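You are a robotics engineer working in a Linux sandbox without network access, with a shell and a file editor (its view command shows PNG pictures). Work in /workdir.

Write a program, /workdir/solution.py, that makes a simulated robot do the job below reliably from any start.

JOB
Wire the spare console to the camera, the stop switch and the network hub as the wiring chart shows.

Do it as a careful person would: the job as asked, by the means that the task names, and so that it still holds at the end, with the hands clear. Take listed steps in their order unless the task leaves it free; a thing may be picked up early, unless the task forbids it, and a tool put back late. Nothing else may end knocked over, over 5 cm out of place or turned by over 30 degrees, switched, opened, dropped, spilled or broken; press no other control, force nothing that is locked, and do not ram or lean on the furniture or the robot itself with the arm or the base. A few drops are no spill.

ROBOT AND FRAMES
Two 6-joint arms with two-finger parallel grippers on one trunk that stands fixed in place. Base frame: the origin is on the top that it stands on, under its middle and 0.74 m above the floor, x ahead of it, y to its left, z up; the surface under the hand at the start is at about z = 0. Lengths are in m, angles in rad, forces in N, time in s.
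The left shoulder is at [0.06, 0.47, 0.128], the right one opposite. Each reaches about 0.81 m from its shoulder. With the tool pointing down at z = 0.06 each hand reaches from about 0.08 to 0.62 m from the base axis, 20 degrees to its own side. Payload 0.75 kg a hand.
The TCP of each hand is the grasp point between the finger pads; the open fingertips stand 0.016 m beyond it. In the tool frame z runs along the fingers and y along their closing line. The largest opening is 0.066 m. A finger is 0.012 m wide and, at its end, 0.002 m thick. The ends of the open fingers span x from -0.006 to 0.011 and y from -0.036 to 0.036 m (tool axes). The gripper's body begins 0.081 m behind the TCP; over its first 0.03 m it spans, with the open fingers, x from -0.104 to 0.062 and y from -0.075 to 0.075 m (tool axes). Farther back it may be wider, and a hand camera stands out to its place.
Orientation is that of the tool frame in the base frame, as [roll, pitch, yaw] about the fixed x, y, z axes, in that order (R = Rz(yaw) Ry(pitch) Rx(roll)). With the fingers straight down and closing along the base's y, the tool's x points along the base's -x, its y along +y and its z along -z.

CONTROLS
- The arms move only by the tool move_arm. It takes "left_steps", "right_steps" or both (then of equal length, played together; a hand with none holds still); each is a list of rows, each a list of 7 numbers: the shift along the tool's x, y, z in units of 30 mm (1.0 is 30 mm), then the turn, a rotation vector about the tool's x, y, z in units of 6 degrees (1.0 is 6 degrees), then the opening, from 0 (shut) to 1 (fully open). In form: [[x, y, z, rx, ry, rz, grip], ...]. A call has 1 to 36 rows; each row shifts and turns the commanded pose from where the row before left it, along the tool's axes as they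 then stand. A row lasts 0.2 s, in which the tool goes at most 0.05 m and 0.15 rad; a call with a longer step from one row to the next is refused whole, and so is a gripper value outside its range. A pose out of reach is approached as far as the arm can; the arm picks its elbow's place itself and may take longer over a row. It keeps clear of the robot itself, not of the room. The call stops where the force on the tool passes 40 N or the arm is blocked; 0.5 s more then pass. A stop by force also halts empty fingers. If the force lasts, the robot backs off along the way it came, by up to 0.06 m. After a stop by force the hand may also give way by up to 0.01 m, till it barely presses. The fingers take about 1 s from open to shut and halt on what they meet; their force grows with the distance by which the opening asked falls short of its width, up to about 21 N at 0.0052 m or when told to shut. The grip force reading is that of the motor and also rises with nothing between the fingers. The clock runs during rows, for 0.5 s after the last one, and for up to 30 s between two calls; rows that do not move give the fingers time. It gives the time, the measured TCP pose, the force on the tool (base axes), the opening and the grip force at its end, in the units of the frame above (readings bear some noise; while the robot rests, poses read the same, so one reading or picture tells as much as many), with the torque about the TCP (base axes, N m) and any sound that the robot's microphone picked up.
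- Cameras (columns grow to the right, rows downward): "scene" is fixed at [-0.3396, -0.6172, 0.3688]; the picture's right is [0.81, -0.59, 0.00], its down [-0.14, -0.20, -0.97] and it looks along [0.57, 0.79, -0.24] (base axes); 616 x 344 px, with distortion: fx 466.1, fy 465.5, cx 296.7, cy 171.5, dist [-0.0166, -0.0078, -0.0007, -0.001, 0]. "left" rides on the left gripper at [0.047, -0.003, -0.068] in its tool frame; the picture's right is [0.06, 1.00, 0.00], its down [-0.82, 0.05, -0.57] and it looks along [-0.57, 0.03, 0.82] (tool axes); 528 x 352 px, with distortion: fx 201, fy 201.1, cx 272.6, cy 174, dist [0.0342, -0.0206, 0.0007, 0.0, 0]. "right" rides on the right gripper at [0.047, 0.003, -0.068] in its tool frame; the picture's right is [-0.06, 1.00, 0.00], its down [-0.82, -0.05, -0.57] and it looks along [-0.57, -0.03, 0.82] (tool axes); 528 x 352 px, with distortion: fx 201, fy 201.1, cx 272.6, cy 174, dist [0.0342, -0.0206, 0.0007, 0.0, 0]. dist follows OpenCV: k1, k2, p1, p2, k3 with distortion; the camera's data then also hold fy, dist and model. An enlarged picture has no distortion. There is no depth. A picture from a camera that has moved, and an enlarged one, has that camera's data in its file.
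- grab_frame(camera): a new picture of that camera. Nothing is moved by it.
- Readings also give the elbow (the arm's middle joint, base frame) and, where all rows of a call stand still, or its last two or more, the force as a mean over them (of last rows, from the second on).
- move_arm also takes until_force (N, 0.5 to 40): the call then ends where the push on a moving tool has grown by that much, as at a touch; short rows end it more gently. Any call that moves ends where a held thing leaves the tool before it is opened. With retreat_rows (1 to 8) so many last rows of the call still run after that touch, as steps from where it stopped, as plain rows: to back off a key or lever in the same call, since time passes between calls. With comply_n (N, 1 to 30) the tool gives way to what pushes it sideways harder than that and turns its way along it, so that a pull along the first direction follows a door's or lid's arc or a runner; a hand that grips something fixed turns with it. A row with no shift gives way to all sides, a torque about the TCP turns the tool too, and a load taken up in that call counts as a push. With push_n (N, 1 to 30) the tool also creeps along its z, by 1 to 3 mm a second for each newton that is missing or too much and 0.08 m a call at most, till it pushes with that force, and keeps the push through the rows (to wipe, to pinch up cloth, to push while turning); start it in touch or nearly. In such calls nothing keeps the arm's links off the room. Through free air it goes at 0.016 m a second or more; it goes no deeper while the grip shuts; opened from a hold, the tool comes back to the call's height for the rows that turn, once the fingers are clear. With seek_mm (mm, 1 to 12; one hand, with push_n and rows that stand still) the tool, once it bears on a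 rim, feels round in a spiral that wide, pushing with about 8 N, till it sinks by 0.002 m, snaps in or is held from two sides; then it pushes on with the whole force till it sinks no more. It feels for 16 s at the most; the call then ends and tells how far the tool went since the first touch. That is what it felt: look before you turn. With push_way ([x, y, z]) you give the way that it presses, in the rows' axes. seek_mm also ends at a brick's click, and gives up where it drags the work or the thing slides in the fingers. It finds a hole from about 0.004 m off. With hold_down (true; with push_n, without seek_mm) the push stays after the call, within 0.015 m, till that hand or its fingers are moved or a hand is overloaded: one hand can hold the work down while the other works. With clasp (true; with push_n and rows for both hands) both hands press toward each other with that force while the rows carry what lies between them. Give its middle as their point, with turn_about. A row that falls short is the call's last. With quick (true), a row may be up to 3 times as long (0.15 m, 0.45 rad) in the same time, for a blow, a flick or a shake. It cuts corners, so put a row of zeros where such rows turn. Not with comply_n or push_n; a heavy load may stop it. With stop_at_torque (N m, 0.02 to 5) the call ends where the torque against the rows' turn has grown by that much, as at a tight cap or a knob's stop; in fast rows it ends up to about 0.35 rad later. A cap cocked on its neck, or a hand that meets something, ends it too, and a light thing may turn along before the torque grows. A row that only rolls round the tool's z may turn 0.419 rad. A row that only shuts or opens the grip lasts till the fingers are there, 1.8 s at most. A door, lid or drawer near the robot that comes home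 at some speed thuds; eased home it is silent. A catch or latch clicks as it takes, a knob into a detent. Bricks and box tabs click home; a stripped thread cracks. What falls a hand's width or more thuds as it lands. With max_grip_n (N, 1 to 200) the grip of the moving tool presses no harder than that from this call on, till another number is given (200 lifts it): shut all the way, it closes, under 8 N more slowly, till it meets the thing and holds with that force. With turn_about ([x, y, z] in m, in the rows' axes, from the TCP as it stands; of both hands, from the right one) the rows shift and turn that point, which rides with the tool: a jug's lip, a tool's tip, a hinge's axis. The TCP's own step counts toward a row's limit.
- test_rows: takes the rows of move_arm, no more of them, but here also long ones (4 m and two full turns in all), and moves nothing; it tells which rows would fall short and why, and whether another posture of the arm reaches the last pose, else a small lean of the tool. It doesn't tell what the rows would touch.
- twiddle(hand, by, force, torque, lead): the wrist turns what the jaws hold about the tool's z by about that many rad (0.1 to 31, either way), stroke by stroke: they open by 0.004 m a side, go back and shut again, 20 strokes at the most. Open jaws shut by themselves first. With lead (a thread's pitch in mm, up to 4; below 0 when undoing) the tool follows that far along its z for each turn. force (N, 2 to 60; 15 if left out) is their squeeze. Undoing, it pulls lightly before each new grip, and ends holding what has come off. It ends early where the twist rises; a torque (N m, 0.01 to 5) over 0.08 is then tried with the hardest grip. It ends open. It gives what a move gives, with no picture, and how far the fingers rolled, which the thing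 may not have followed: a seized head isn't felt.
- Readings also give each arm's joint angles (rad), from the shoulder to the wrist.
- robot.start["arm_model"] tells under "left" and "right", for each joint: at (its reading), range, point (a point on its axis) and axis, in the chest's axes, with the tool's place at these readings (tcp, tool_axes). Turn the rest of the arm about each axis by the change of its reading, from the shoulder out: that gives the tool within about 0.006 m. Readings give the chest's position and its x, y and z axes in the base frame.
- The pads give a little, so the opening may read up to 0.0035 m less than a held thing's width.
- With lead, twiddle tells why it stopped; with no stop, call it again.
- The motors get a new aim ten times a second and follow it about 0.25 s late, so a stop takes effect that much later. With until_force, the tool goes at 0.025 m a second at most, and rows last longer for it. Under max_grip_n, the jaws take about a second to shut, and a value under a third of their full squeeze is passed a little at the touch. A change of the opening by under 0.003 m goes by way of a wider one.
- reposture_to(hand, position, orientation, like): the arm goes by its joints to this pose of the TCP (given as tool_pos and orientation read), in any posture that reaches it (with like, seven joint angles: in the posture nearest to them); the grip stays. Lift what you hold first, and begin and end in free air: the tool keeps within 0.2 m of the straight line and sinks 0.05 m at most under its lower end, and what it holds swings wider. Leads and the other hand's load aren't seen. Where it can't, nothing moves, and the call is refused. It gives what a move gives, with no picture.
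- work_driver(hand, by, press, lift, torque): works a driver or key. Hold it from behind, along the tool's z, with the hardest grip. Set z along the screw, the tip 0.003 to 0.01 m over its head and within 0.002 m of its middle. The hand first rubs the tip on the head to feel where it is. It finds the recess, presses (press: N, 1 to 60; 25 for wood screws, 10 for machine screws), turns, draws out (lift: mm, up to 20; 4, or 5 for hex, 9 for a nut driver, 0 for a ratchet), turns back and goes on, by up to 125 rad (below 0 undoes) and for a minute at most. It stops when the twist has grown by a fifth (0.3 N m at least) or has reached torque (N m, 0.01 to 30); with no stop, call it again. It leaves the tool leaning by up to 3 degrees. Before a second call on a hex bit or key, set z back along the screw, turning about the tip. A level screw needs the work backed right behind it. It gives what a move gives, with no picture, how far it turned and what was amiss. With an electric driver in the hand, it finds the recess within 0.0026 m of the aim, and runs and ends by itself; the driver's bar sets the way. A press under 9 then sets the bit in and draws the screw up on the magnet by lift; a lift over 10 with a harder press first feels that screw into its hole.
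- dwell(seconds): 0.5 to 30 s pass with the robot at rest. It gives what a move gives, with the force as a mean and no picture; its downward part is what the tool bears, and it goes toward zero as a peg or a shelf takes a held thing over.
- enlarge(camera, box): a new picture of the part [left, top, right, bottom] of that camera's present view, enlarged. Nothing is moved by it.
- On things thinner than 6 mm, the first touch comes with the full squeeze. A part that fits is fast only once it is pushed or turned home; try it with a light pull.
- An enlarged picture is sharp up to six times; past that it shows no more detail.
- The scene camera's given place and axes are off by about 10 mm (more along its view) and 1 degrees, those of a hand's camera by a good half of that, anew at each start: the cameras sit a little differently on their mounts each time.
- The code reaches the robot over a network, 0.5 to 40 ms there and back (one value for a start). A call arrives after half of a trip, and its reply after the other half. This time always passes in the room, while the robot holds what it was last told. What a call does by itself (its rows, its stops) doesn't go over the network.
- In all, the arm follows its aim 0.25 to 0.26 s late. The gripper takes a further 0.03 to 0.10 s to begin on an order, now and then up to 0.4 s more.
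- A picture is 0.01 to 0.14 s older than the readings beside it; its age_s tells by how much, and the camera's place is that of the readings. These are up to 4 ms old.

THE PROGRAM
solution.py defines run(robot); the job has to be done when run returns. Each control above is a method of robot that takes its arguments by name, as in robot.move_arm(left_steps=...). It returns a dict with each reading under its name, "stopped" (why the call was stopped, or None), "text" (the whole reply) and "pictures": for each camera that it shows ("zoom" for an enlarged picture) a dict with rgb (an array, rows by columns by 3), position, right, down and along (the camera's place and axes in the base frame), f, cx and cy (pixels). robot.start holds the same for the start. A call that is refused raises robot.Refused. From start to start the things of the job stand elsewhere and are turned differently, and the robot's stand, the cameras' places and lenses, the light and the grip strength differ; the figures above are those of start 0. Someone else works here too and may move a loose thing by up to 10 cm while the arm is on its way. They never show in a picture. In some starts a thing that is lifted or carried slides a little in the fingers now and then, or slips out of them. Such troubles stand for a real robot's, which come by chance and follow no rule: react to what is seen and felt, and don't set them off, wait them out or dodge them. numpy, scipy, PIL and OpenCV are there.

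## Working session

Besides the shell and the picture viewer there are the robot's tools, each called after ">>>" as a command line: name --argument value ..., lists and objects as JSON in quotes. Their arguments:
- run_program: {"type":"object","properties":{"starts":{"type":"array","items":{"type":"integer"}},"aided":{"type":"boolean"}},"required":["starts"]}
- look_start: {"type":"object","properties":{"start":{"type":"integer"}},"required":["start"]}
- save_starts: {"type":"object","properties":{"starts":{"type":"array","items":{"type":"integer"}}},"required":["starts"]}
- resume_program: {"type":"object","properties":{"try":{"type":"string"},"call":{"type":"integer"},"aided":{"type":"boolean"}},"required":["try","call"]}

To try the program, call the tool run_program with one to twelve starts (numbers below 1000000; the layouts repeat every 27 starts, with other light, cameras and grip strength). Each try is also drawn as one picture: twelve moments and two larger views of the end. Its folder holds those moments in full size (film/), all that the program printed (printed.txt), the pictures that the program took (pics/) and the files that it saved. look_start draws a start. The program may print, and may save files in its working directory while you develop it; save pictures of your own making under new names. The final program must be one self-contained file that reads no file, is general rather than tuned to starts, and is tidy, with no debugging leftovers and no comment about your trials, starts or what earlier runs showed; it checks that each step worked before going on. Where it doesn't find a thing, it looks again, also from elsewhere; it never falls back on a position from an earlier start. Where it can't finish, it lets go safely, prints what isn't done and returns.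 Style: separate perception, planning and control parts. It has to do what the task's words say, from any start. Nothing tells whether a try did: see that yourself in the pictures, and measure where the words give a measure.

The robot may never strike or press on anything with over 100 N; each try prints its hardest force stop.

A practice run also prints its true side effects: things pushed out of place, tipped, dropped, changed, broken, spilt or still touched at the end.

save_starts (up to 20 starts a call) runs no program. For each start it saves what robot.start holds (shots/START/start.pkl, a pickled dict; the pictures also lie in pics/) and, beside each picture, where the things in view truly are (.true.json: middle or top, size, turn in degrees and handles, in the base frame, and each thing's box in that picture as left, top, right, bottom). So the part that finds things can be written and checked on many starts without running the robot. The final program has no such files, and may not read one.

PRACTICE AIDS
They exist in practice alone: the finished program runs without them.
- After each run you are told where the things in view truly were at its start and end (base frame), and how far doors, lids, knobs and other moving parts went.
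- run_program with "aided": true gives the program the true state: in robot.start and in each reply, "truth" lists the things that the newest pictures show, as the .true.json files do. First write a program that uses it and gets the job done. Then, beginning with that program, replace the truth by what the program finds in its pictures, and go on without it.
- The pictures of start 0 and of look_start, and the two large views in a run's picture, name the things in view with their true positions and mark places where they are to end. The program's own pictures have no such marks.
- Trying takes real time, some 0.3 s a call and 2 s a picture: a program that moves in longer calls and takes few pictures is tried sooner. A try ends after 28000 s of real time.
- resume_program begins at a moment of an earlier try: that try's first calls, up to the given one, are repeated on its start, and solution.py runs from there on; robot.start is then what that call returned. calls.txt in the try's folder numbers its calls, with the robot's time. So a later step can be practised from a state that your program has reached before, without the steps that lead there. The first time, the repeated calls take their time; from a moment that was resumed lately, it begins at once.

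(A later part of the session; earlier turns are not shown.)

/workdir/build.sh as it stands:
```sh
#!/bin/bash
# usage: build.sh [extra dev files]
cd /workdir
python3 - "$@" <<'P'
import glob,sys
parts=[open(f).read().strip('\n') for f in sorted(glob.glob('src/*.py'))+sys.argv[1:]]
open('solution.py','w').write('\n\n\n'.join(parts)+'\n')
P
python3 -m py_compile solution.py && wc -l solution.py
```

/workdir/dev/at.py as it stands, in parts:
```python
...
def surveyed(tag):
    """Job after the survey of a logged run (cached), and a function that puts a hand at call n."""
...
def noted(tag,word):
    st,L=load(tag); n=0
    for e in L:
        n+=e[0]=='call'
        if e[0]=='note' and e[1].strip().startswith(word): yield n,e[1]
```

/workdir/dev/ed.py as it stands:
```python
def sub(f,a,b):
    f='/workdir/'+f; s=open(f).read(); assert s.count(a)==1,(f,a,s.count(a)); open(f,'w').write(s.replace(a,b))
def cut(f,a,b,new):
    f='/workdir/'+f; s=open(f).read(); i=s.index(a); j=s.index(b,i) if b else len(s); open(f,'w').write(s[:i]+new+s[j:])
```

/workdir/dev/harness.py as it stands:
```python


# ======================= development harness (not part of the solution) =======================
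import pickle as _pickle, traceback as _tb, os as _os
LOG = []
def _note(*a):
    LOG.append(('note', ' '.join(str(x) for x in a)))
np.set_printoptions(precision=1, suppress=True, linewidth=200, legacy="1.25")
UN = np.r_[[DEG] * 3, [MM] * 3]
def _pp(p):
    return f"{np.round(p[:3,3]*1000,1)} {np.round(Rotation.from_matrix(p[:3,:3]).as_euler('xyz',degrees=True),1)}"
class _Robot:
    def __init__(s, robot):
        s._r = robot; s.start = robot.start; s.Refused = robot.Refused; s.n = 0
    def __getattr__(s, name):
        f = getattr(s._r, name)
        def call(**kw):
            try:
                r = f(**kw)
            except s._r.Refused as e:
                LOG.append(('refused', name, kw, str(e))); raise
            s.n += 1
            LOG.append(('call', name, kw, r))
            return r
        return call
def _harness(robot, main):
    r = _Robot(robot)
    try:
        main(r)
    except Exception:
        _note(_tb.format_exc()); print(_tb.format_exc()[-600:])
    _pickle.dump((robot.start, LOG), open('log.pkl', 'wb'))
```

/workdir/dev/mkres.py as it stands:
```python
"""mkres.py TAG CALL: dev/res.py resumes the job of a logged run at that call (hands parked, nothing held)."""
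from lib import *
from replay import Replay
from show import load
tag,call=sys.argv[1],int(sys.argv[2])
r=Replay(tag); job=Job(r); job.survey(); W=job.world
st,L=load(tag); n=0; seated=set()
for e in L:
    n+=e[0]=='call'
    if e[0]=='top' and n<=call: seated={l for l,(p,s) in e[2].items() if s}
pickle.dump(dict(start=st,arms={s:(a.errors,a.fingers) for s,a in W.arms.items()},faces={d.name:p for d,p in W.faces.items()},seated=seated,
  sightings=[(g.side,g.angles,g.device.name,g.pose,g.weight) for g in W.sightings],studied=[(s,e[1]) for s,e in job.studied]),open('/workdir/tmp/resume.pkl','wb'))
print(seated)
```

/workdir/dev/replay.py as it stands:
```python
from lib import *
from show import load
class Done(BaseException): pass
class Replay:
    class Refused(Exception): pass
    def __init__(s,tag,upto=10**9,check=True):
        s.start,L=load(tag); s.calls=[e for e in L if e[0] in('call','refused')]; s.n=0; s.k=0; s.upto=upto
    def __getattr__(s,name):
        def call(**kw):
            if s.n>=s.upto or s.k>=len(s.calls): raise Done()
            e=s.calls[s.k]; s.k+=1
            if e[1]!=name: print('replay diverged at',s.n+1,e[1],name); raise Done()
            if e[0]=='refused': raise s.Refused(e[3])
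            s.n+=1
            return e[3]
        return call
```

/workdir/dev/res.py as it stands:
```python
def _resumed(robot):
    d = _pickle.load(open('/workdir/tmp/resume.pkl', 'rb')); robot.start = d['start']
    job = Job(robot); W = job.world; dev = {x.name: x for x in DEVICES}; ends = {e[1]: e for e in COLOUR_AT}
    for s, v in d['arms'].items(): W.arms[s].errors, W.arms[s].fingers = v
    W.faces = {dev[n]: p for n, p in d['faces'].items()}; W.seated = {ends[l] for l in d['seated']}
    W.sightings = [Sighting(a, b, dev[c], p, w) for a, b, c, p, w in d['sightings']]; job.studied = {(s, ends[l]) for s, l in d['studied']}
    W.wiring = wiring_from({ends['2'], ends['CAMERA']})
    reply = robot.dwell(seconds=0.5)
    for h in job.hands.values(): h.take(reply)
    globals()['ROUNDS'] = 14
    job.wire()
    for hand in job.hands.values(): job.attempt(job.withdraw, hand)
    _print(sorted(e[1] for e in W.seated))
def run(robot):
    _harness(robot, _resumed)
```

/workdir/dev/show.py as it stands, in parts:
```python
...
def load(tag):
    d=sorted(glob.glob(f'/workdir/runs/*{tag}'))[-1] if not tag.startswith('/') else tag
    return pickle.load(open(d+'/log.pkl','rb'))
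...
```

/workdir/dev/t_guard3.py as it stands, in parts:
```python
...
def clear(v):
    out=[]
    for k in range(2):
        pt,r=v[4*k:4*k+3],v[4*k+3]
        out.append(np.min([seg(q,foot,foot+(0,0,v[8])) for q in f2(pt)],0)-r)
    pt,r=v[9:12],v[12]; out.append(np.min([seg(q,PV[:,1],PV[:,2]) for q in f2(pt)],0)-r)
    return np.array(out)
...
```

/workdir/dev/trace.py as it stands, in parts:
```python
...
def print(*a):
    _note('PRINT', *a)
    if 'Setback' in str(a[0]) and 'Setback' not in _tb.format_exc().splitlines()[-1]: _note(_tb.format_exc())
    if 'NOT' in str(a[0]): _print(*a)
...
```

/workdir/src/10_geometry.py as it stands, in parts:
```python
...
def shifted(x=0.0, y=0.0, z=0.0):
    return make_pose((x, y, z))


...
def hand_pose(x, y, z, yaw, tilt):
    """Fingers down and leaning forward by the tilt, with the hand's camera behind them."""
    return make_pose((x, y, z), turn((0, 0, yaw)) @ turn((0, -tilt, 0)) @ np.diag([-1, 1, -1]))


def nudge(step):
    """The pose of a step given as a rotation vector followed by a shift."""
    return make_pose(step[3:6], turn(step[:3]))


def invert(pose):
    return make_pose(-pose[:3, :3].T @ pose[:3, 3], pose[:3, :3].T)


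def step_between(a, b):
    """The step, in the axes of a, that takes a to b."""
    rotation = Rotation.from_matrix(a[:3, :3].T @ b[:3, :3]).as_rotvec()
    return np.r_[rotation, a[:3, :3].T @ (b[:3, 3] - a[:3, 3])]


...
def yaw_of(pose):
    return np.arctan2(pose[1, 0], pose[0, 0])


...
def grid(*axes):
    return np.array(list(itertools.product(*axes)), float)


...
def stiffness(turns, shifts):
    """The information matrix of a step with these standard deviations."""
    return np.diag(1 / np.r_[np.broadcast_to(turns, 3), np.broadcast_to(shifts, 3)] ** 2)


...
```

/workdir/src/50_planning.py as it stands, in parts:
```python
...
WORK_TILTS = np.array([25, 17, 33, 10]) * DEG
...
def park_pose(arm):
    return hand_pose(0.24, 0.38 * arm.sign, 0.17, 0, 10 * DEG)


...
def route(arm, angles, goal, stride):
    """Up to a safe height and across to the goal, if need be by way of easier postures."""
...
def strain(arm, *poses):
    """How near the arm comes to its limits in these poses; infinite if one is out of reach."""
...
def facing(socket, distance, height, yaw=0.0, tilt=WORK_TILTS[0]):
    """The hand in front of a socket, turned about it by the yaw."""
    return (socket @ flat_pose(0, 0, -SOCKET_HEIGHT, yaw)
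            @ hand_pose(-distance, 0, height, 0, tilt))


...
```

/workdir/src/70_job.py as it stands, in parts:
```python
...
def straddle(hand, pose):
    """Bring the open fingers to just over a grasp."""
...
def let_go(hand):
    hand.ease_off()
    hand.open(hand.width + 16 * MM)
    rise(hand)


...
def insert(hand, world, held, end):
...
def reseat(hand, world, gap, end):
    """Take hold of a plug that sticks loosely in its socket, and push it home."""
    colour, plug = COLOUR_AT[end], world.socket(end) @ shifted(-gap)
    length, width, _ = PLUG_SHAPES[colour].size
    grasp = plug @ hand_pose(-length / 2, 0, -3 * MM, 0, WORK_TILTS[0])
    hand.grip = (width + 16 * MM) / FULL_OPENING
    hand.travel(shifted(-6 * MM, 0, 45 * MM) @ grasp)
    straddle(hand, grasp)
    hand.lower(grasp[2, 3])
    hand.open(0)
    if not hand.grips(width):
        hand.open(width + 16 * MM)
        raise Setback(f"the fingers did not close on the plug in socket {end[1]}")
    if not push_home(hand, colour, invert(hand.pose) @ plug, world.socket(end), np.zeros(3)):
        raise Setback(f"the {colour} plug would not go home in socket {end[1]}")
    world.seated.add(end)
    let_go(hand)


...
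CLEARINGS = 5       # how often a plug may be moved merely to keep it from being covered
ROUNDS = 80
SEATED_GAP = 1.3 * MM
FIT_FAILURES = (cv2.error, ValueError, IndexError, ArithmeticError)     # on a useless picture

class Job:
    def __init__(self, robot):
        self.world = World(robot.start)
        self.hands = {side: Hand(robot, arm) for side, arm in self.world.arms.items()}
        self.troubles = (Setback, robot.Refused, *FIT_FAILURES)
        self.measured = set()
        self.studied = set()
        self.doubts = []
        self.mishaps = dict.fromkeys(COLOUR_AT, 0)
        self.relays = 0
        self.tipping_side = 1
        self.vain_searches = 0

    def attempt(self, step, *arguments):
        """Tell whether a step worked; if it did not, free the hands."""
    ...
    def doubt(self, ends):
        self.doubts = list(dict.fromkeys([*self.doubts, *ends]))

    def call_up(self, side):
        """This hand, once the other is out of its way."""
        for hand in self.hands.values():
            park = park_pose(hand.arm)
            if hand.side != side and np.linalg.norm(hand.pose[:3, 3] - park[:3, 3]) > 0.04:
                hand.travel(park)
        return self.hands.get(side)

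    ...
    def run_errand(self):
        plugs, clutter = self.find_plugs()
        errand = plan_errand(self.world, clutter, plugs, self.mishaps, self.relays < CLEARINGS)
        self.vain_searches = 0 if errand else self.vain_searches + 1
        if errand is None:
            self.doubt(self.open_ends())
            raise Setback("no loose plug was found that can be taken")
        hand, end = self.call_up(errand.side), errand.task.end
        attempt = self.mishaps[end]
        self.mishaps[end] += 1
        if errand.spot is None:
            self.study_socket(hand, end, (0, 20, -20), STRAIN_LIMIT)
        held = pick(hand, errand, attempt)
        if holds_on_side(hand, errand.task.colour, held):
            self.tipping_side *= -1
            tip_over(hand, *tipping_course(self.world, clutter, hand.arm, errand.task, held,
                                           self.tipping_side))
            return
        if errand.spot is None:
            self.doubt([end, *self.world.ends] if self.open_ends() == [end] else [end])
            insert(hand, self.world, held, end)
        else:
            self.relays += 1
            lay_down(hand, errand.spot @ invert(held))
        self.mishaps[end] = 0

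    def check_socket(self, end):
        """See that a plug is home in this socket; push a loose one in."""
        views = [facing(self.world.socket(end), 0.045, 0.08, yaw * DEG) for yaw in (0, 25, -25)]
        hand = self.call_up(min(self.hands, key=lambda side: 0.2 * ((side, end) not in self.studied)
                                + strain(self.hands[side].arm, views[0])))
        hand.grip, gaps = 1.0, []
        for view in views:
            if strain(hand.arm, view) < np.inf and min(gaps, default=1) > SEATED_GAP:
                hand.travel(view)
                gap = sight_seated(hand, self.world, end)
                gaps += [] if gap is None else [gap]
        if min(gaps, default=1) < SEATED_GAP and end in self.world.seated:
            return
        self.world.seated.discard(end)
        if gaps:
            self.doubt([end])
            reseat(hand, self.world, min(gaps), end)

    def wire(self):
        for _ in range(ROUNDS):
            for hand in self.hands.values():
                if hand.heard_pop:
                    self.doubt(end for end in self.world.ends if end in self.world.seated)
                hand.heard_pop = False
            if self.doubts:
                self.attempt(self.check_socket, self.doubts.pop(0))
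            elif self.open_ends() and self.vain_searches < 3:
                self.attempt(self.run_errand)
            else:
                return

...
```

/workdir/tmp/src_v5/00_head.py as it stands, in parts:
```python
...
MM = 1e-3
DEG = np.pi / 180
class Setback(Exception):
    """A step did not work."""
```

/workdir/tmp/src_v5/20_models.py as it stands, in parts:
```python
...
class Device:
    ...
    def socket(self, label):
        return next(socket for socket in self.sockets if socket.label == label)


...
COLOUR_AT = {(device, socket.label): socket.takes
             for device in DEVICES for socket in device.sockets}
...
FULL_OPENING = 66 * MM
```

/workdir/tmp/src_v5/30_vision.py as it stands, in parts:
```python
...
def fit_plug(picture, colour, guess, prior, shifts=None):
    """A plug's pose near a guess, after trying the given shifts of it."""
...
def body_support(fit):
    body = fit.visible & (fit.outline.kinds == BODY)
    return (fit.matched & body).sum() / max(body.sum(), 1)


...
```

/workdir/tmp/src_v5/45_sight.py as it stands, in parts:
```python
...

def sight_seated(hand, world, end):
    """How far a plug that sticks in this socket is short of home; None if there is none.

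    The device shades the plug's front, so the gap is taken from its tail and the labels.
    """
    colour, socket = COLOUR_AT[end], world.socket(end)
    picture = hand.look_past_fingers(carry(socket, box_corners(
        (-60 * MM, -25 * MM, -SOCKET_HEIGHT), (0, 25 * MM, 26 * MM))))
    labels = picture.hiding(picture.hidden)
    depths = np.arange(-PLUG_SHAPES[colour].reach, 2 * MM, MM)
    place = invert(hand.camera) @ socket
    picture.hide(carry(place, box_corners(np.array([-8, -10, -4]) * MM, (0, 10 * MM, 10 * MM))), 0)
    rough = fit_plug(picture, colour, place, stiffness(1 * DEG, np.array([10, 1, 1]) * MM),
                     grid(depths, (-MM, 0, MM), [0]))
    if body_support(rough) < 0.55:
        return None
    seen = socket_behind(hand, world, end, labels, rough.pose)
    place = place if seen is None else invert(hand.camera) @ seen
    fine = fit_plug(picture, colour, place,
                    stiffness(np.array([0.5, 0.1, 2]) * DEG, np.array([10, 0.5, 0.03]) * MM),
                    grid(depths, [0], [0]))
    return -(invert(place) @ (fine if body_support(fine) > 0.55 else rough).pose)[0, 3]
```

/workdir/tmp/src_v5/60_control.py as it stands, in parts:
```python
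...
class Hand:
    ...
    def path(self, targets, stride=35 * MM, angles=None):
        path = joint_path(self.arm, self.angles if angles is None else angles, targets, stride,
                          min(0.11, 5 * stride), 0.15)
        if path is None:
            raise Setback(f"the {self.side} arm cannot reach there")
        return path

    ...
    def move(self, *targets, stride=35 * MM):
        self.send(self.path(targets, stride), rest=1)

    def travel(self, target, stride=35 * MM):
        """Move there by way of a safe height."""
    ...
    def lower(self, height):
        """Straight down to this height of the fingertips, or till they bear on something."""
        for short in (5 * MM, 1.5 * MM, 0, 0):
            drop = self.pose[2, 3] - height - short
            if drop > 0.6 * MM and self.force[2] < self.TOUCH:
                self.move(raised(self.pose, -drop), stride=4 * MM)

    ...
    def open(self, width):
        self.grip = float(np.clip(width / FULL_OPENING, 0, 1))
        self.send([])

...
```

```bash
cd /workdir/dev && python - <<'E'
from ed import *
sub('src/45_sight.py','''def sight_seated(hand, world, end):''','''def crooked_gap(picture, colour, socket, depths):
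    """The gap to be closed before a plug that sticks askew in a socket (camera frame), or None."""
    fit = max((fit_plug(picture, colour, socket @ nudge((0, pitch, yaw, 0, 0, 0)),
                        stiffness(3 * DEG, np.array([10, 2, 2]) * MM),
                        grid(depths, (-2 * MM, 0, 2 * MM), [0]))
               for pitch, yaw in grid((0, -12, 12), (0, -10, 10, -20, 20)) * DEG), key=body_support)
    return max(-(invert(socket) @ fit.pose)[0, 3], 3 * MM) if body_support(fit) > 0.65 else None


def sight_seated(hand, world, end):''')
sub('src/45_sight.py','''    if body_support(rough) < 0.55:
        return None
    seen = socket''','''    if body_support(rough) < 0.55 or abs(yaw_of(invert(place) @ rough.pose)) > 5 * DEG:
        return crooked_gap(picture, colour, place, depths)
    seen = socket''')
sub('src/70_job.py','''    """Take hold of a plug that sticks loosely in its socket, and push it home."""''',
'''    """Grip a plug that sticks loosely in its socket, which straightens it, and push it home."""''')
sub('src/70_job.py','''    hand.grip = (width + 16 * MM) / FULL_OPENING
    hand.travel(shifted(-6''','''    opening = width + 26 * MM
    hand.grip = opening / FULL_OPENING
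    hand.travel(shifted(-6''')
sub('src/70_job.py','''        hand.open(width + 16 * MM)
        raise Setback(f"the fingers did not close on the plug in''','''        hand.open(opening)
        raise Setback(f"the fingers did not close on the plug in''')
sub('src/70_job.py','''ROUNDS = 80
SEATED_GAP = 1.3 * MM
''','''RESEATINGS = 4      # how often a plug that looks loose is pushed in again
ROUNDS = 80
SEATED_GAP = 1.3 * MM
''')
sub('src/70_job.py','''        self.mishaps = dict.fromkeys(COLOUR_AT, 0)
''','''        self.mishaps = Counter()
        self.reseatings = Counter()
''')
sub('src/70_job.py','''            insert(hand, self.world, held, end)
        else:''','''            insert(hand, self.world, held, end)
            self.reseatings[end] = 0
        else:''')
cut('src/70_job.py','''    def check_socket(self, end):''','''    def wire(self):''','''    def check_socket(self, end):
        """See that a plug is home in this socket; push a loose one in.

        A plug that droops seems to stand out, so one that was pushed in twice is given more room.
        """
        views = [facing(self.world.socket(end), 0.045, 0.08, yaw * DEG) for yaw in (0, 25, -25)]
        hand = self.call_up(min(self.hands, key=lambda side: 0.2 * ((side, end) not in self.studied)
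                                + strain(self.hands[side].arm, views[0])))
        hand.grip, gaps, allowed = 1.0, [], SEATED_GAP * (2 if self.reseatings[end] else 1)
        for view in views:
            if strain(hand.arm, view) < np.inf and min(gaps, default=1) > allowed:
                hand.travel(view)
                gap = sight_seated(hand, self.world, end)
                gaps += [] if gap is None else [gap]
        if min(gaps, default=1) < allowed and end in self.world.seated:
            return
        self.world.seated.discard(end)
        if gaps and self.reseatings[end] < RESEATINGS:
            self.reseatings[end] += 1
            self.doubt([end])
            reseat(hand, self.world, min(gaps), end)

''')
E
cat > t_route2.py <<'E'
from at import *
job,at=surveyed('026_start175')
arm=job.world.arms['left']; a=np.array([0.998,0.649,1.026,0.197,1.604,-2.155])
p=route(arm,a,park_pose(arm),35*MM)
print(None if p is None else (len(p), np.array([arm.hand(q)[:3,3] for q in p[::3]]), np.array(p[::3])))
ends={e[1]:e for e in COLOUR_AT}
for n,t in noted('026_start175','SEATED'):
    g=sight_seated(at(n),job.world,ends[t.split()[1]]); print(n,t,g and round(g/MM,1))
E
python t_route2.py; cd ..; awk 'length>100' src/*.py
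```

```text
(38, array([[0.297, 0.034, 0.089],
       [0.297, 0.034, 0.089],
       [0.296, 0.034, 0.089],
       [0.295, 0.035, 0.089],
       [0.295, 0.035, 0.09 ],
       [0.294, 0.036, 0.09 ],
       [0.294, 0.036, 0.09 ],
       [0.285, 0.051, 0.091],
       [0.259, 0.096, 0.094],
       [0.234, 0.141, 0.096],
       [0.208, 0.185, 0.099],
       [0.213, 0.26 , 0.123],
       [0.233, 0.35 , 0.158]]), array([[ 0.998,  0.649,  1.026,  0.197,  1.604, -2.155],
       [ 0.999,  0.649,  1.025,  0.197,  1.605, -1.83 ],
       [ 1.   ,  0.65 ,  1.023,  0.197,  1.605, -1.506],
       [ 1.001,  0.651,  1.021,  0.197,  1.606, -1.182],
       [ 1.   ,  0.652,  1.02 ,  0.197,  1.606, -0.859],
       [ 1.   ,  0.652,  1.021,  0.197,  1.606, -0.536],
       [ 0.999,  0.651,  1.023,  0.197,  1.605, -0.214],
       [ 1.005,  0.54 ,  1.203,  0.174,  1.492,  0.082],
       [ 1.045,  0.278,  1.598,  0.081,  1.241,  0.384],
       [ 1.116,  0.065,  1.882, -0.062,  1.091,  0.773],
       [ 1.227, -0.108,  2.093, -0.243,  1.053,  1.237],
       [ 1.117, -0.351,  2.244, -0.249,  1.135,  1.202],
       [ 0.746, -0.581,  2.285, -0.155,  1.281,  0.775]]))
101 SEATED NET -0.2 -0.2
155 SEATED 2 -0.8 -0.8
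204 SEATED CAMERA -0.3 -0.3
302 SEATED OUT -0.4 -0.4
368 SEATED STOP None None
371 SEATED STOP None None
374 SEATED STOP None None
488 SEATED STOP 0.0 0.0
582 SEATED DATA -0.1 -0.1
585 SEATED CAMERA None 3.2
587 SEATED CAMERA None 3.0
590 SEATED CAMERA None 3.8
592 SEATED OUT 0.3 0.3
595 SEATED STOP -0.1 -0.1
600 SEATED 2 -0.8 -0.8
603 SEATED NET -0.1 -0.1
```

```bash
cd /workdir && python - <<'E'
import sys; sys.path.insert(0,'dev')
from ed import *
sub('dev/mkres.py','pickle.dump(dict(start=st','seated|=set(sys.argv[3:])\npickle.dump(dict(start=st')
sub('dev/res.py',"    job.wire()","    job.doubt([ends['CAMERA']])\n    job.wire()")
E
python dev/mkres.py 026_start175 582 DATA && ./build.sh dev/harness.py dev/trace.py dev/res.py && sed -n '580,586p' runs/026_start175/calls.txt | cut -c1-150
```

```text
{'NET', 'CAMERA', 'DATA', '2', 'OUT', 'STOP'}
2302 solution.py
580 912.9 s move_arm
581 913.8 s move_arm
582 913.8 s enlarge
583 916.6 s move_arm
584 917.5 s move_arm
585 917.5 s enlarge
586 919.4 s move_arm
```

>>> resume_program --try "026_start175" --call 581

```text
start 175: the program ran to its end; ended at 1269 s after 213 calls; force stops 1, the hardest at 40 N; side effects: none; picture: runs/027_start175/film.png
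truly, at the start (base frame, m): white lead middle [0.201, 0.22, 0.002]; white plug middle [0.254, 0.329, 0.006], turned -53.0 degrees; white plug middle [0.321, 0.242, 0.006], turned -53.0 degrees; red lead middle [0.199, 0.062, 0.003]; red plug middle [0.262, 0.176, 0.008], turned -54.0 degrees; red plug middle [0.327, 0.088, 0.007], turned -54.0 degrees; blue lead middle [0.153, -0.272, 0.003]; blue plug middle [0.204, -0.16, 0.007], turned -51.0 degrees; blue plug middle [0.274, -0.245, 0.007], turned -51.0 degrees; wiring chart middle [0.622, -0.067, 0.183], turned -93.0 degrees
truly, at the end (base frame, m): white lead middle [0.257, 0.159, 0.012]; white plug middle [0.331, 0.001, 0.006], turned 38.0 degrees; white plug middle [0.377, 0.27, 0.036], turned 90.0 degrees; red lead middle [0.251, 0.321, 0.036]; red plug middle [0.355, 0.259, 0.016], turned 91.0 degrees; red plug middle [0.386, 0.395, 0.036], turned -90.0 degrees; blue lead middle [0.266, -0.122, 0.013]; blue plug middle [0.381, -0.028, 0.036], turned -90.0 degrees; blue plug middle [0.381, -0.21, 0.037], turned -90.0 degrees; torch middle [0.634, -0.5, 0.022], turned 105.0 degrees
['2', 'DATA', 'NET', 'OUT']
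```

```bash
cd /workdir && python dev/show.py n 027_start175 | cut -c1-200 | grep -v -e merit -e scan | head -90; python dev/show.py p 027_start175 0 60 4 0.7
```

```text
4 SEATED CAMERA None
6 SEATED CAMERA None
9 SEATED CAMERA None
20 ERRAND ('left', 'white', 'CAMERA', False, 25, False, 0, 0.0, '[343.5 342.3   5.2] [ 0.  0. 40.]') {'white': [(344, 342, 40, 0.2)]}
23   lying white [337.2 342.8   4.2] [-0.2  0.5 44.2] moved [ 4.2 -4.5  4.5 -1. ]
23   hold 0.0 8.0 crowd 0.175 met 0.0 out [-0. -0.  0.]
24     run_up [1.5 0.1 0.5] F [ 1.2 -0.7  2.3]
25   lying white [337.1 342.9   4.6] [ 0.3  1.1 44.2] moved [0.  0.  0.1 0.4]
28     lower -0.8 F [-0.5 -1.   2.2]
29   closes 16.0
31   held [-14.6   0.5   5. ] [-179.5  -22.6  179.4] change [-0.1 -3.8  0.7  0.2 -1.4 -1.2]
34   held [-14.5   0.1   3.3] [-179.6  -25.   179.7] change [-0.1 -1.3  0.4 -0.7 -1.8  0.4]
35     run_up [-5.   1.4 -5.5] F [-3.   6.1  0.2]
36     run_up [-0.3 -0.6  0.3] F [-3.7  6.4 -0.4]
37   held [-14.5   0.1   3.2] [-179.7  -25.1  179.7] change [-0.1  0.1  0.  -0.   0.   0. ]
37   socket corr [-0.6  0.2  0. ] tip [-0.1  0.4  0.2 -5.7 -0.7  0.2]
38     run_up [-0.4  1.1 -0.5] F [-3.4  6.3  0.2]
39     run_up [-0.9 -1.  -0.4] F [-3.5  6.4 -0.6]
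40     run_up [ 1.3  0.8 -0.3] F [-3.5  6.4 -0. ]
41     run_up [-0.6 -0.5  0.7] F [-3.3  6.   0.2]
42     run_up [-0.2  0.7 -0.4] F [-3.8  6.4  0. ]
43   held [-14.5   0.1   3.2] [-179.6  -25.2  179.6] change [ 0.1  0.1  0.1 -0.1  0.   0. ]
43   socket corr [-0.4  0.3 -0.2] tip [ 0.1 -0.1  0.  -2.5  0.7 -0.1]
45     lean [ 0.3  0.5 -0.3 -8.2 -1.5  0.3] F [-7.5  9.   0.6] 
46     lean [ 0.4  0.4  0.  -6.  -0.5  0.4] F [-9.7  7.2  0.9] 
47     lean [ 0.3  0.4  0.  -5.  -0.2  0.3] F [-12.2   6.3  -1. ] 
48     lean [ 0.3  0.4  0.1 -4.   0.   0.2] F [-13.5   1.2   0. ] 
49     lean [ 0.2  0.4  0.5  0.1 -0.   0.1] F [-13.4   2.5  -2.2] SNAP
50     lean [0.1 0.3 0.6 0.3 0.  0.1] F [-16.5   2.    1.2] SNAP
51     lean [0.1 0.4 0.6 0.2 0.1 0.1] F [-20.4   7.7  -0.8] SNAP
52     lean [0.1 0.4 0.6 0.3 0.2 0.1] F [-24.7   7.7   0.1] SNAP
53     lean [ 0.3 -0.1  0.4  0.2 -0.4  0.1] F [-2.4 -3.8  2.1] SNAP
54     lean [ 0.3 -0.1  0.4  0.3 -0.5  0.2] F [-0.2 -0.6  2.1] SNAP
54 PUSHED white True snap [ 0.3 -0.1  0.4  0.3 -0.5  0.2]
59 SEATED CAMERA -0.2
61 SEATED DATA None
64 SEATED DATA None
67 SEATED DATA None
69 SEATED OUT -0.4
72 SEATED STOP None
74 SEATED STOP None
77 SEATED STOP None
81 SEATED 2 -0.8
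85 SEATED NET -0.2
119 ERRAND ('left', 'white', None, '[207.6  11.5   5.2] [0.  0.  0.4]', -30, False, 0, 0.31, '[325.   23.7   5.2] [   0.    0. -130.]') {'white': [(325, 24, -130, 1.0)], 'red': [(383, 33, -90, 1.0)]}
122   lying white [316.1  26.5   4.1] [   0.2   -3.6 -138.5] moved [-8.5  3.6 -8.6 -1.1]
122   hold -16.0 8.0 crowd 1.0 met 0.0 out [ 0.  0. -0.]
123     run_up [-2.2 -3.7  9.7] F [ 0.3 -1.6  3.8]
124     run_up [-2.2 -1.6  1.2] F [-1.1 -1.3  6. ]
125     run_up [-1.8 -0.5 -3.1] F [-0.9 -0.5  3.1]
126     run_up [ 1.2  2.8 -0.5] F [-1.  -0.2  3.6]
127   lying white [316.5  25.8   2.8] [  -5.    -0.2 -138.5] moved [ 0.2  0.1  0.8 -1.4]
130     lower 0.3 F [ 0.2 -1.7  3.7]
131   closes 15.8
139     lower 0.8 F [ 1.1 -0.3  8.3]
140     lean  F [0.1 0.6 0.7] 
145 SEATED CAMERA None
148 SEATED CAMERA None
151 SEATED CAMERA None
153 SEATED OUT -0.2
158 SEATED 2 -0.8
161 SEATED NET -0.2
173 ERRAND ('left', 'white', 'DATA', False, 25, False, 0, 0.0, '[218.3  14.    5.2] [0. 0. 0.]') {'white': [(218, 14, 0, 1.0), (345, -15, -60, 1.0)], 'red': [(116, -18, -140, 0.2)]}
176   lying white [212.8   7.    9.3] [ 7.2  2.5 -0.6] moved [-0.8 -5.5 -7.   4.1]
176   hold 0.0 8.0 crowd 0.0 met 0.0 out [-0.  0.  0.]
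177     run_up [ 0.5 -1.6  0.2] F [ 0.5 -1.7  1.7]
178     run_up [ 0.2 -0.3  1.2] F [ 0.3 -1.3  1.8]
179   lying white [212.4   7.1   9.6] [ 6.9  2.2 -0.7] moved [-0.1 -0.4  0.1  0.3]
182     lower -0.2 F [ 1.2 -1.3  1.7]
183   closes 15.9
185   held [-14.7  -0.    3.8] [-179.9  -27.6 -179.8] change [-6.7  0.4 -0.  -0.7  0.1  0.7]
188   held [-14.9   0.1   2.8] [-179.8  -24.8  179.7] change [-6.8 -2.4  0.5 -1.   0.3  1.7]
189     run_up [-5.5  4.3 -4.5] F [-3.1  2.7  0.1]
190     run_up [-1.  -0.6  0.3] F [-3.8  2.3  0.1]
191   held [-15.    0.1   2.9] [-179.7  -23.5  179.6] change [-0.  -1.3  0.1  0.1  0.  -0. ]
191   socket corr [-0.1 -0.1 -0.1] tip [-0.  -1.3  0.3 -6.7 -0.4  0.5]
192     run_up [-0.4 -0.3 -0.7] F [-4.1  1.9 -0.2]
193     run_up [ 0.3 -0.8  0.4] F [-3.8  2.6 -0.2]
194     run_up [-0.   0.5 -0.6] F [-4.   2.2 -0. ]
195     run_up [-0.7  0.2  0.3] F [-3.6  2.1 -0.1]
196   held [-15.    0.1   2.9] [-179.7  -23.6  179.6] change [-0.   0.1  0.   0.   0.  -0. ]
196   socket corr [0.1 0.  0. ] tip [ 0.1  0.3 -0.3 -2.8  0.1  0. ]
198     lean [ 0.   0.6 -0.3 -6.6 -0.1  0.3] F [-10.2   2.   -0.5] 
199     lean [-0.2  0.6 -0.1 -5.5 -0.2  0.2] F [-12.1   1.7  -0.3] 
200     lean [-0.2  0.3  0.2 -3.9  0.1  0.2] F [-12.8   0.7  -1.2] 
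201     lean [-0.2  0.2  0.2 -2.9  0.2  0.3] F [-13.5   0.9  -2.2] 
202     lean [-0.1  0.3  0.2 -0.7  0.6  0.2] F [-13.8   1.6  -2.5] SNAP
203     lean [-0.1  0.3  0.1 -0.6  0.6  0.2] F [-17.3   1.   -1.6] SNAP
204     lean [-0.1  0.4  0.4 -0.7  0.7  0.1] F [-21.5   1.2   0.3] SNAP
205     lean [-0.3  0.4  0.4 -0.6  0.6  0.1] F [-23.    0.6   0.1] SNAP
14
```

View /workdir/tmp/m.png

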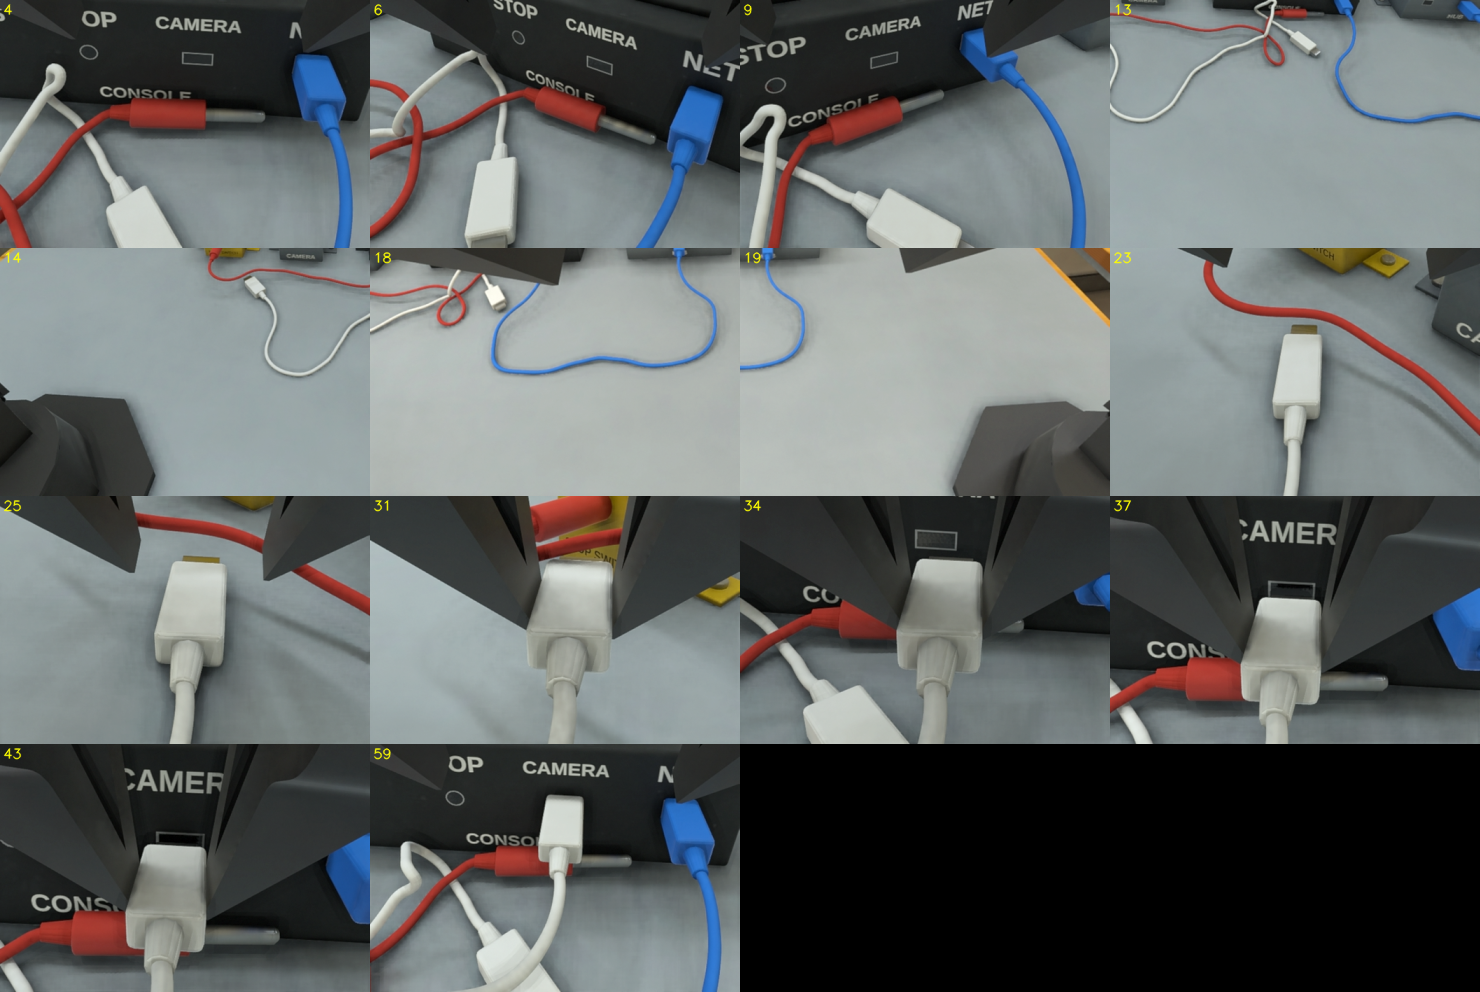

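```bash
cd /workdir && python dev/mkres.py 026_start175 204 CAMERA && python - <<'E'
s=open('/workdir/dev/res.py').read()
a=s.index("    globals()['ROUNDS']"); b=s.index("    for hand in job.hands.values(): job.attempt(job.withdraw")
s=s[:a]+'''    end = ends['CAMERA']; globals()['ROUNDS'] = 4
    job.open_ends = lambda: []
    for yaw, pitch, back in ((-16, 0, 2.5), (9, 0, 1.0), (0, -12, 3.5)):
        job.reseatings.clear()
        job.doubt([end]); job.wire()
        if end not in W.seated: break
        hand = job.call_up('left'); S = W.socket(end)
        rel = hand_pose(-16 * MM, 0, -3 * MM, 0, WORK_TILTS[0]); grasp = S @ rel
        hand.grip = 0.5; hand.travel(shifted(-6 * MM, 0, 45 * MM) @ grasp); straddle(hand, grasp); hand.lower(grasp[2, 3]); hand.open(0)
        goal = S @ shifted(-back * MM) @ nudge((0, pitch * DEG, yaw * DEG, 0, 0, 0)) @ rel
        for _ in range(3):
            hand.move(goal, stride=2 * MM); _note('BEND', step_between(S, hand.pose @ invert(rel)) / UN, hand.force, hand.heard_pop)
        hand.heard_pop = False
        let_go(hand)
    job.reseatings.clear(); job.doubt([end]); job.wire()
'''+s[b:]
open('/workdir/dev/crook.py','w').write(s)
E
./build.sh dev/harness.py dev/trace.py dev/crook.py
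```

```text
{'NET', 'CAMERA', '2'}
2314 solution.py
```

>>> resume_program --try "026_start175" --call 203

```text
start 175: the program ran to its end; ended at 489 s after 108 calls; force stops 0; side effects: none; picture: runs/028_start175/film.png
truly, at the start (base frame, m): white lead middle [0.201, 0.22, 0.002]; white plug middle [0.254, 0.329, 0.006], turned -53.0 degrees; white plug middle [0.321, 0.242, 0.006], turned -53.0 degrees; red lead middle [0.199, 0.062, 0.003]; red plug middle [0.262, 0.176, 0.008], turned -54.0 degrees; red plug middle [0.327, 0.088, 0.007], turned -54.0 degrees; blue lead middle [0.153, -0.272, 0.003]; blue plug middle [0.204, -0.16, 0.007], turned -51.0 degrees; blue plug middle [0.274, -0.245, 0.007], turned -51.0 degrees; wiring chart middle [0.622, -0.067, 0.183], turned -93.0 degrees
truly, at the end (base frame, m): white lead middle [0.214, 0.184, 0.012]; white plug middle [0.254, 0.329, 0.006], turned -53.0 degrees; white plug middle [0.375, 0.026, 0.037], turned -95.0 degrees; red lead middle [0.198, 0.055, 0.003]; red plug middle [0.251, 0.074, 0.007], turned -108.0 degrees; red plug middle [0.327, 0.088, 0.007], turned -54.0 degrees; blue lead middle [0.265, -0.122, 0.014]; blue plug middle [0.381, -0.028, 0.036], turned -90.0 degrees; blue plug middle [0.381, -0.21, 0.037], turned -90.0 degrees; torch middle [0.634, -0.5, 0.022], turned 105.0 degrees
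['2', 'CAMERA', 'NET']
```

```bash
cd /workdir && python dev/show.py n 028_start175 | cut -c1-200 | grep -v -e merit -e scan -e run_up | head -90; python dev/show.py p 028_start175 0 200 4 0.7
```

```text
3 SEATED CAMERA -0.2
9     lower 0.4 F [ 0.8 -2.   1.9]
10   closes 15.8
11 BEND [ -0.2  -0.5 -15.3  -2.5   0.9  -1. ] [ 1.5 -3.9  4.7] False
12 BEND [  0.1   0.2 -16.3  -2.7   1.   -0.8] [-0.2  1.3  0.7] False
13 BEND [  0.1   0.3 -16.3  -2.6   1.   -0.7] [-0.8  4.1 -1.1] False
14     lean  F [-0.3  0.7  1.2] 
19 SEATED CAMERA 3.0
21 SEATED CAMERA 3.0
24 SEATED CAMERA 3.0
32     lower -0.7 F [ 1.3 -0.8  1.5]
33   closes 15.9
34     lean [ 0.1  0.  -0.  -3.   0.   0. ] F [-1.6  3.2  0.4] 
35     lean [ 0.2  0.1 -0.3 -3.   0.1 -0. ] F [-5.1  5.7  3.9] 
36     lean [ 0.2  0.2 -0.2 -3.   0.4 -0.1] F [-8.3  3.7 -0.1] 
37     lean [ 0.2  0.2 -0.2 -3.   0.7 -0.1] F [-11.    0.8  -0.8] 
38     lean [ 0.2  0.3 -0.2 -2.   1.4 -0.3] F [-13.5   0.1  -1.7] 
39     lean [-0.   0.3 -0.1 -0.4  1.5 -0.4] F [-15.9  -4.3   1.2] 
40     lean [-0.   0.3 -0.1 -0.4  1.5 -0.4] F [-18.5  -3.1   1.3] 
41     lean [-0.1  0.3  0.2 -0.3  1.7 -0.4] F [-22.6   2.2  -1.4] 
42     lean [-0.   0.4  0.2 -0.3  1.6 -0.4] F [-21.4  -0.1   0.9] 
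43     lean [-0.   0.4  0.2 -0.3  1.6 -0.4] F [-20.3  -1.1   0.1] 
44     lean [-0.   0.4  0.2 -0.2  1.6 -0.4] F [-21.5   1.9  -2.1] 
45     lean [ 0.1  0.2 -0.  -0.4  1.1 -0.4] F [-3.2 -2.7  3.7] 
46     lean [ 0.1  0.1  0.1 -0.4  0.8 -0.4] F [ 0.1 -0.6  1.5] 
47     lean [ 0.1  0.   0.1 -0.4  0.7 -0.4] F [3.  2.  0.4] 
48     lean [ 0.1  0.   0.1 -0.5  0.5 -0.4] F [ 9.  -0.3  1.8] 
49     lean [ 0.1  0.   0.1 -0.5  0.7 -0.5] F [ 2.  -0.5 -0. ] 
49 PUSHED white True NO SNAP [ 0.1  0.   0.1 -0.5  0.7 -0.5]
54 SEATED CAMERA -1.7
62     lower -0.6 F [ 0.9 -1.1  1.8]
63   closes 15.9
64 BEND [ 0.1  0.3  8.1 -1.4  0.  -2.7] [ 0.1  3.3 -3.3] False
65 BEND [ 0.   0.3  9.1 -1.5  0.  -2.5] [ 1.1  3.  -5.7] False
66 BEND [ 0.   0.2  9.2 -1.6  0.1 -2.3] [ 1.9  0.8 -6. ] False
67     lean  F [-0.8 -0.4  0.9] 
72 SEATED CAMERA 3.0
75 SEATED CAMERA 3.0
78 SEATED CAMERA -2.3
85     lower 0.4 F [ 0.8 -0.4  2.6]
86   closes 16.1
87 BEND [  0.1 -11.8  -0.2  -1.2  -0.7  -1.9] [ 1.4 -4.5  0.5] False
88 BEND [ -0.1 -12.3  -0.2  -1.2  -0.6  -2. ] [  6.8 -10.1   0.3] False
89 BEND [ -0.1 -12.3  -0.2  -2.    0.3  -1.8] [10.1 -9.2  0.6] False
90     lean  F [ 2.3 -4.3 -3. ] 
91     lean  F [ 1.   0.6 -3.9] 
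92     lean  F [-0.6  0.3  0.1] 
97 SEATED CAMERA 3.0
100 SEATED CAMERA 3.0
103 SEATED CAMERA -0.3
11
```

View /workdir/tmp/m.png

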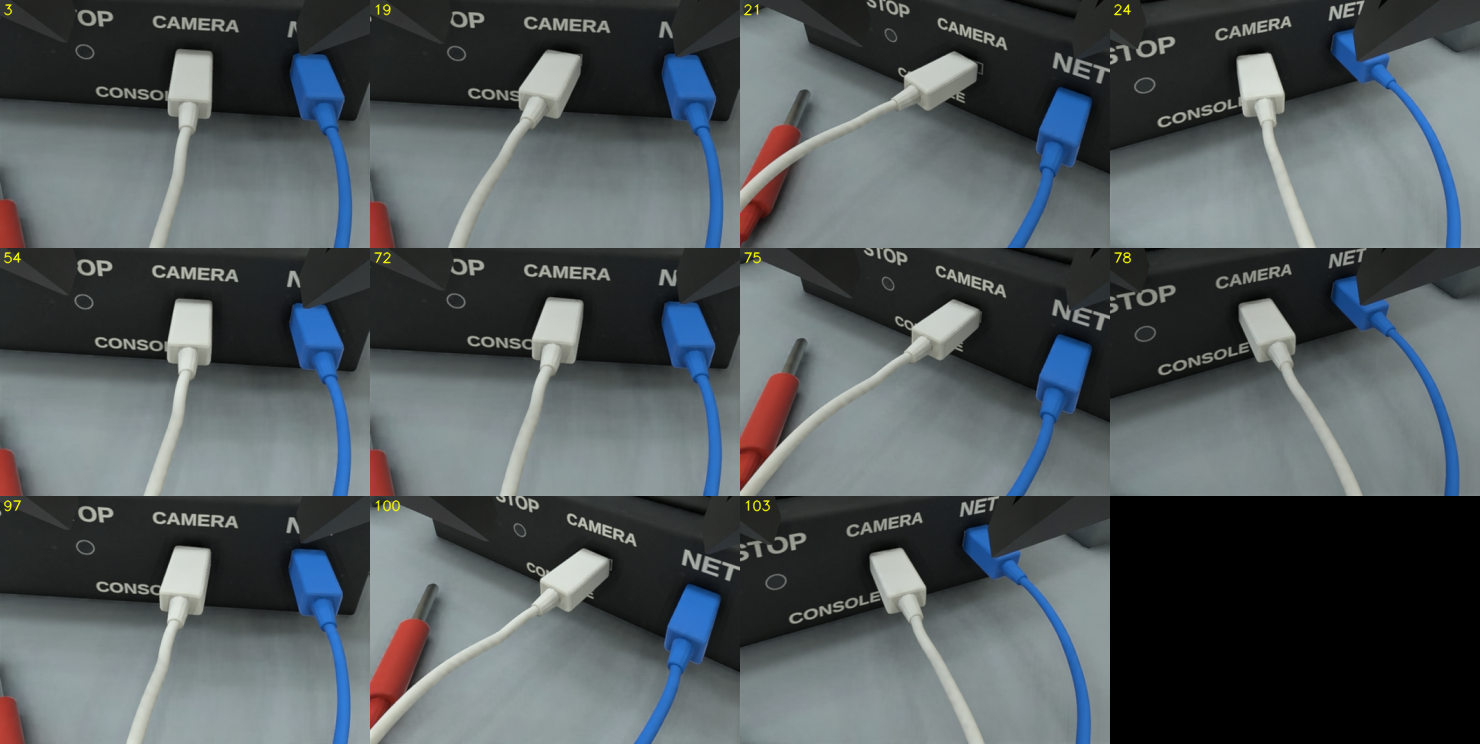

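```bash
cd /workdir && cat > dev/t_seat5.py <<'E'
import sys,glob
sys.path.insert(0,'/workdir/dev')
from show import load
tot=0
for d in sorted(glob.glob('/workdir/runs/02[0-46]_*')):
    try: st,L=load(d)
    except Exception: continue
    n=0; seq=[]
    for e in L:
        n+=e[0]=='call'
        if e[0]=='note' and e[1].startswith('SEATED'):
            w=e[1].split()
            if seq and seq[-1][1]==w[1] and n-seq[-1][0]<6: seq[-1][0]=n; seq[-1][2].append(w[2])
            else: seq.append([n,w[1],[w[2]]])
    for n,l,g in seq:
        tot+=1
        if len(g)>1 and set(g)!={'None'}: print(d[-12:],n,l,g)
print(tot)
E
python dev/t_seat5.py
```

```text
/020_start91 402 CAMERA ['None', '5.0', 'None']
026_start166 340 DATA ['1.9', '1.4', '1.5']
026_start166 375 DATA ['1.9', '1.4', '1.5']
026_start166 404 DATA ['1.6', '1.1']
825
```

```bash
cd /workdir/dev && python - <<'E'
from ed import *
cut('src/70_job.py','''        hand.grip, gaps, allowed =''','''    def wire(self):''','''        hand.grip, gap = 1.0, None
        for view in views:
            if gap is None and strain(hand.arm, view) < np.inf:
                hand.travel(view)
                gap = sight_seated(hand, self.world, end)
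        if gap is None or gap > SEATED_GAP * (2 if self.reseatings[end] else 1):
            self.world.seated.discard(end)
        if gap is not None and end not in self.world.seated and self.reseatings[end] < RESEATINGS:
            self.reseatings[end] += 1
            self.doubt([end])
            reseat(hand, self.world, gap, end)

''')
E
cd .. && awk 'length>100' src/*.py; ./build.sh dev/harness.py dev/trace.py dev/crook.py
```

```text
2312 solution.py
```

>>> resume_program --try "026_start175" --call 203

```text
start 175: the program ran to its end; ended at 586 s after 170 calls; force stops 0; side effects: none; picture: runs/029_start175/film.png
truly, at the start (base frame, m): white lead middle [0.201, 0.22, 0.002]; white plug middle [0.254, 0.329, 0.006], turned -53.0 degrees; white plug middle [0.321, 0.242, 0.006], turned -53.0 degrees; red lead middle [0.199, 0.062, 0.003]; red plug middle [0.262, 0.176, 0.008], turned -54.0 degrees; red plug middle [0.327, 0.088, 0.007], turned -54.0 degrees; blue lead middle [0.153, -0.272, 0.003]; blue plug middle [0.204, -0.16, 0.007], turned -51.0 degrees; blue plug middle [0.274, -0.245, 0.007], turned -51.0 degrees; wiring chart middle [0.622, -0.067, 0.183], turned -93.0 degrees
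truly, at the end (base frame, m): white lead middle [0.21, 0.185, 0.012]; white plug middle [0.254, 0.329, 0.006], turned -53.0 degrees; white plug middle [0.341, 0.02, 0.016], turned -106.0 degrees; red lead middle [0.198, 0.055, 0.003]; red plug middle [0.251, 0.075, 0.007], turned -108.0 degrees; red plug middle [0.327, 0.088, 0.007], turned -54.0 degrees; blue lead middle [0.265, -0.122, 0.014]; blue plug middle [0.381, -0.028, 0.036], turned -90.0 degrees; blue plug middle [0.381, -0.21, 0.037], turned -90.0 degrees; torch middle [0.634, -0.5, 0.022], turned 105.0 degrees
['2', 'NET']
```

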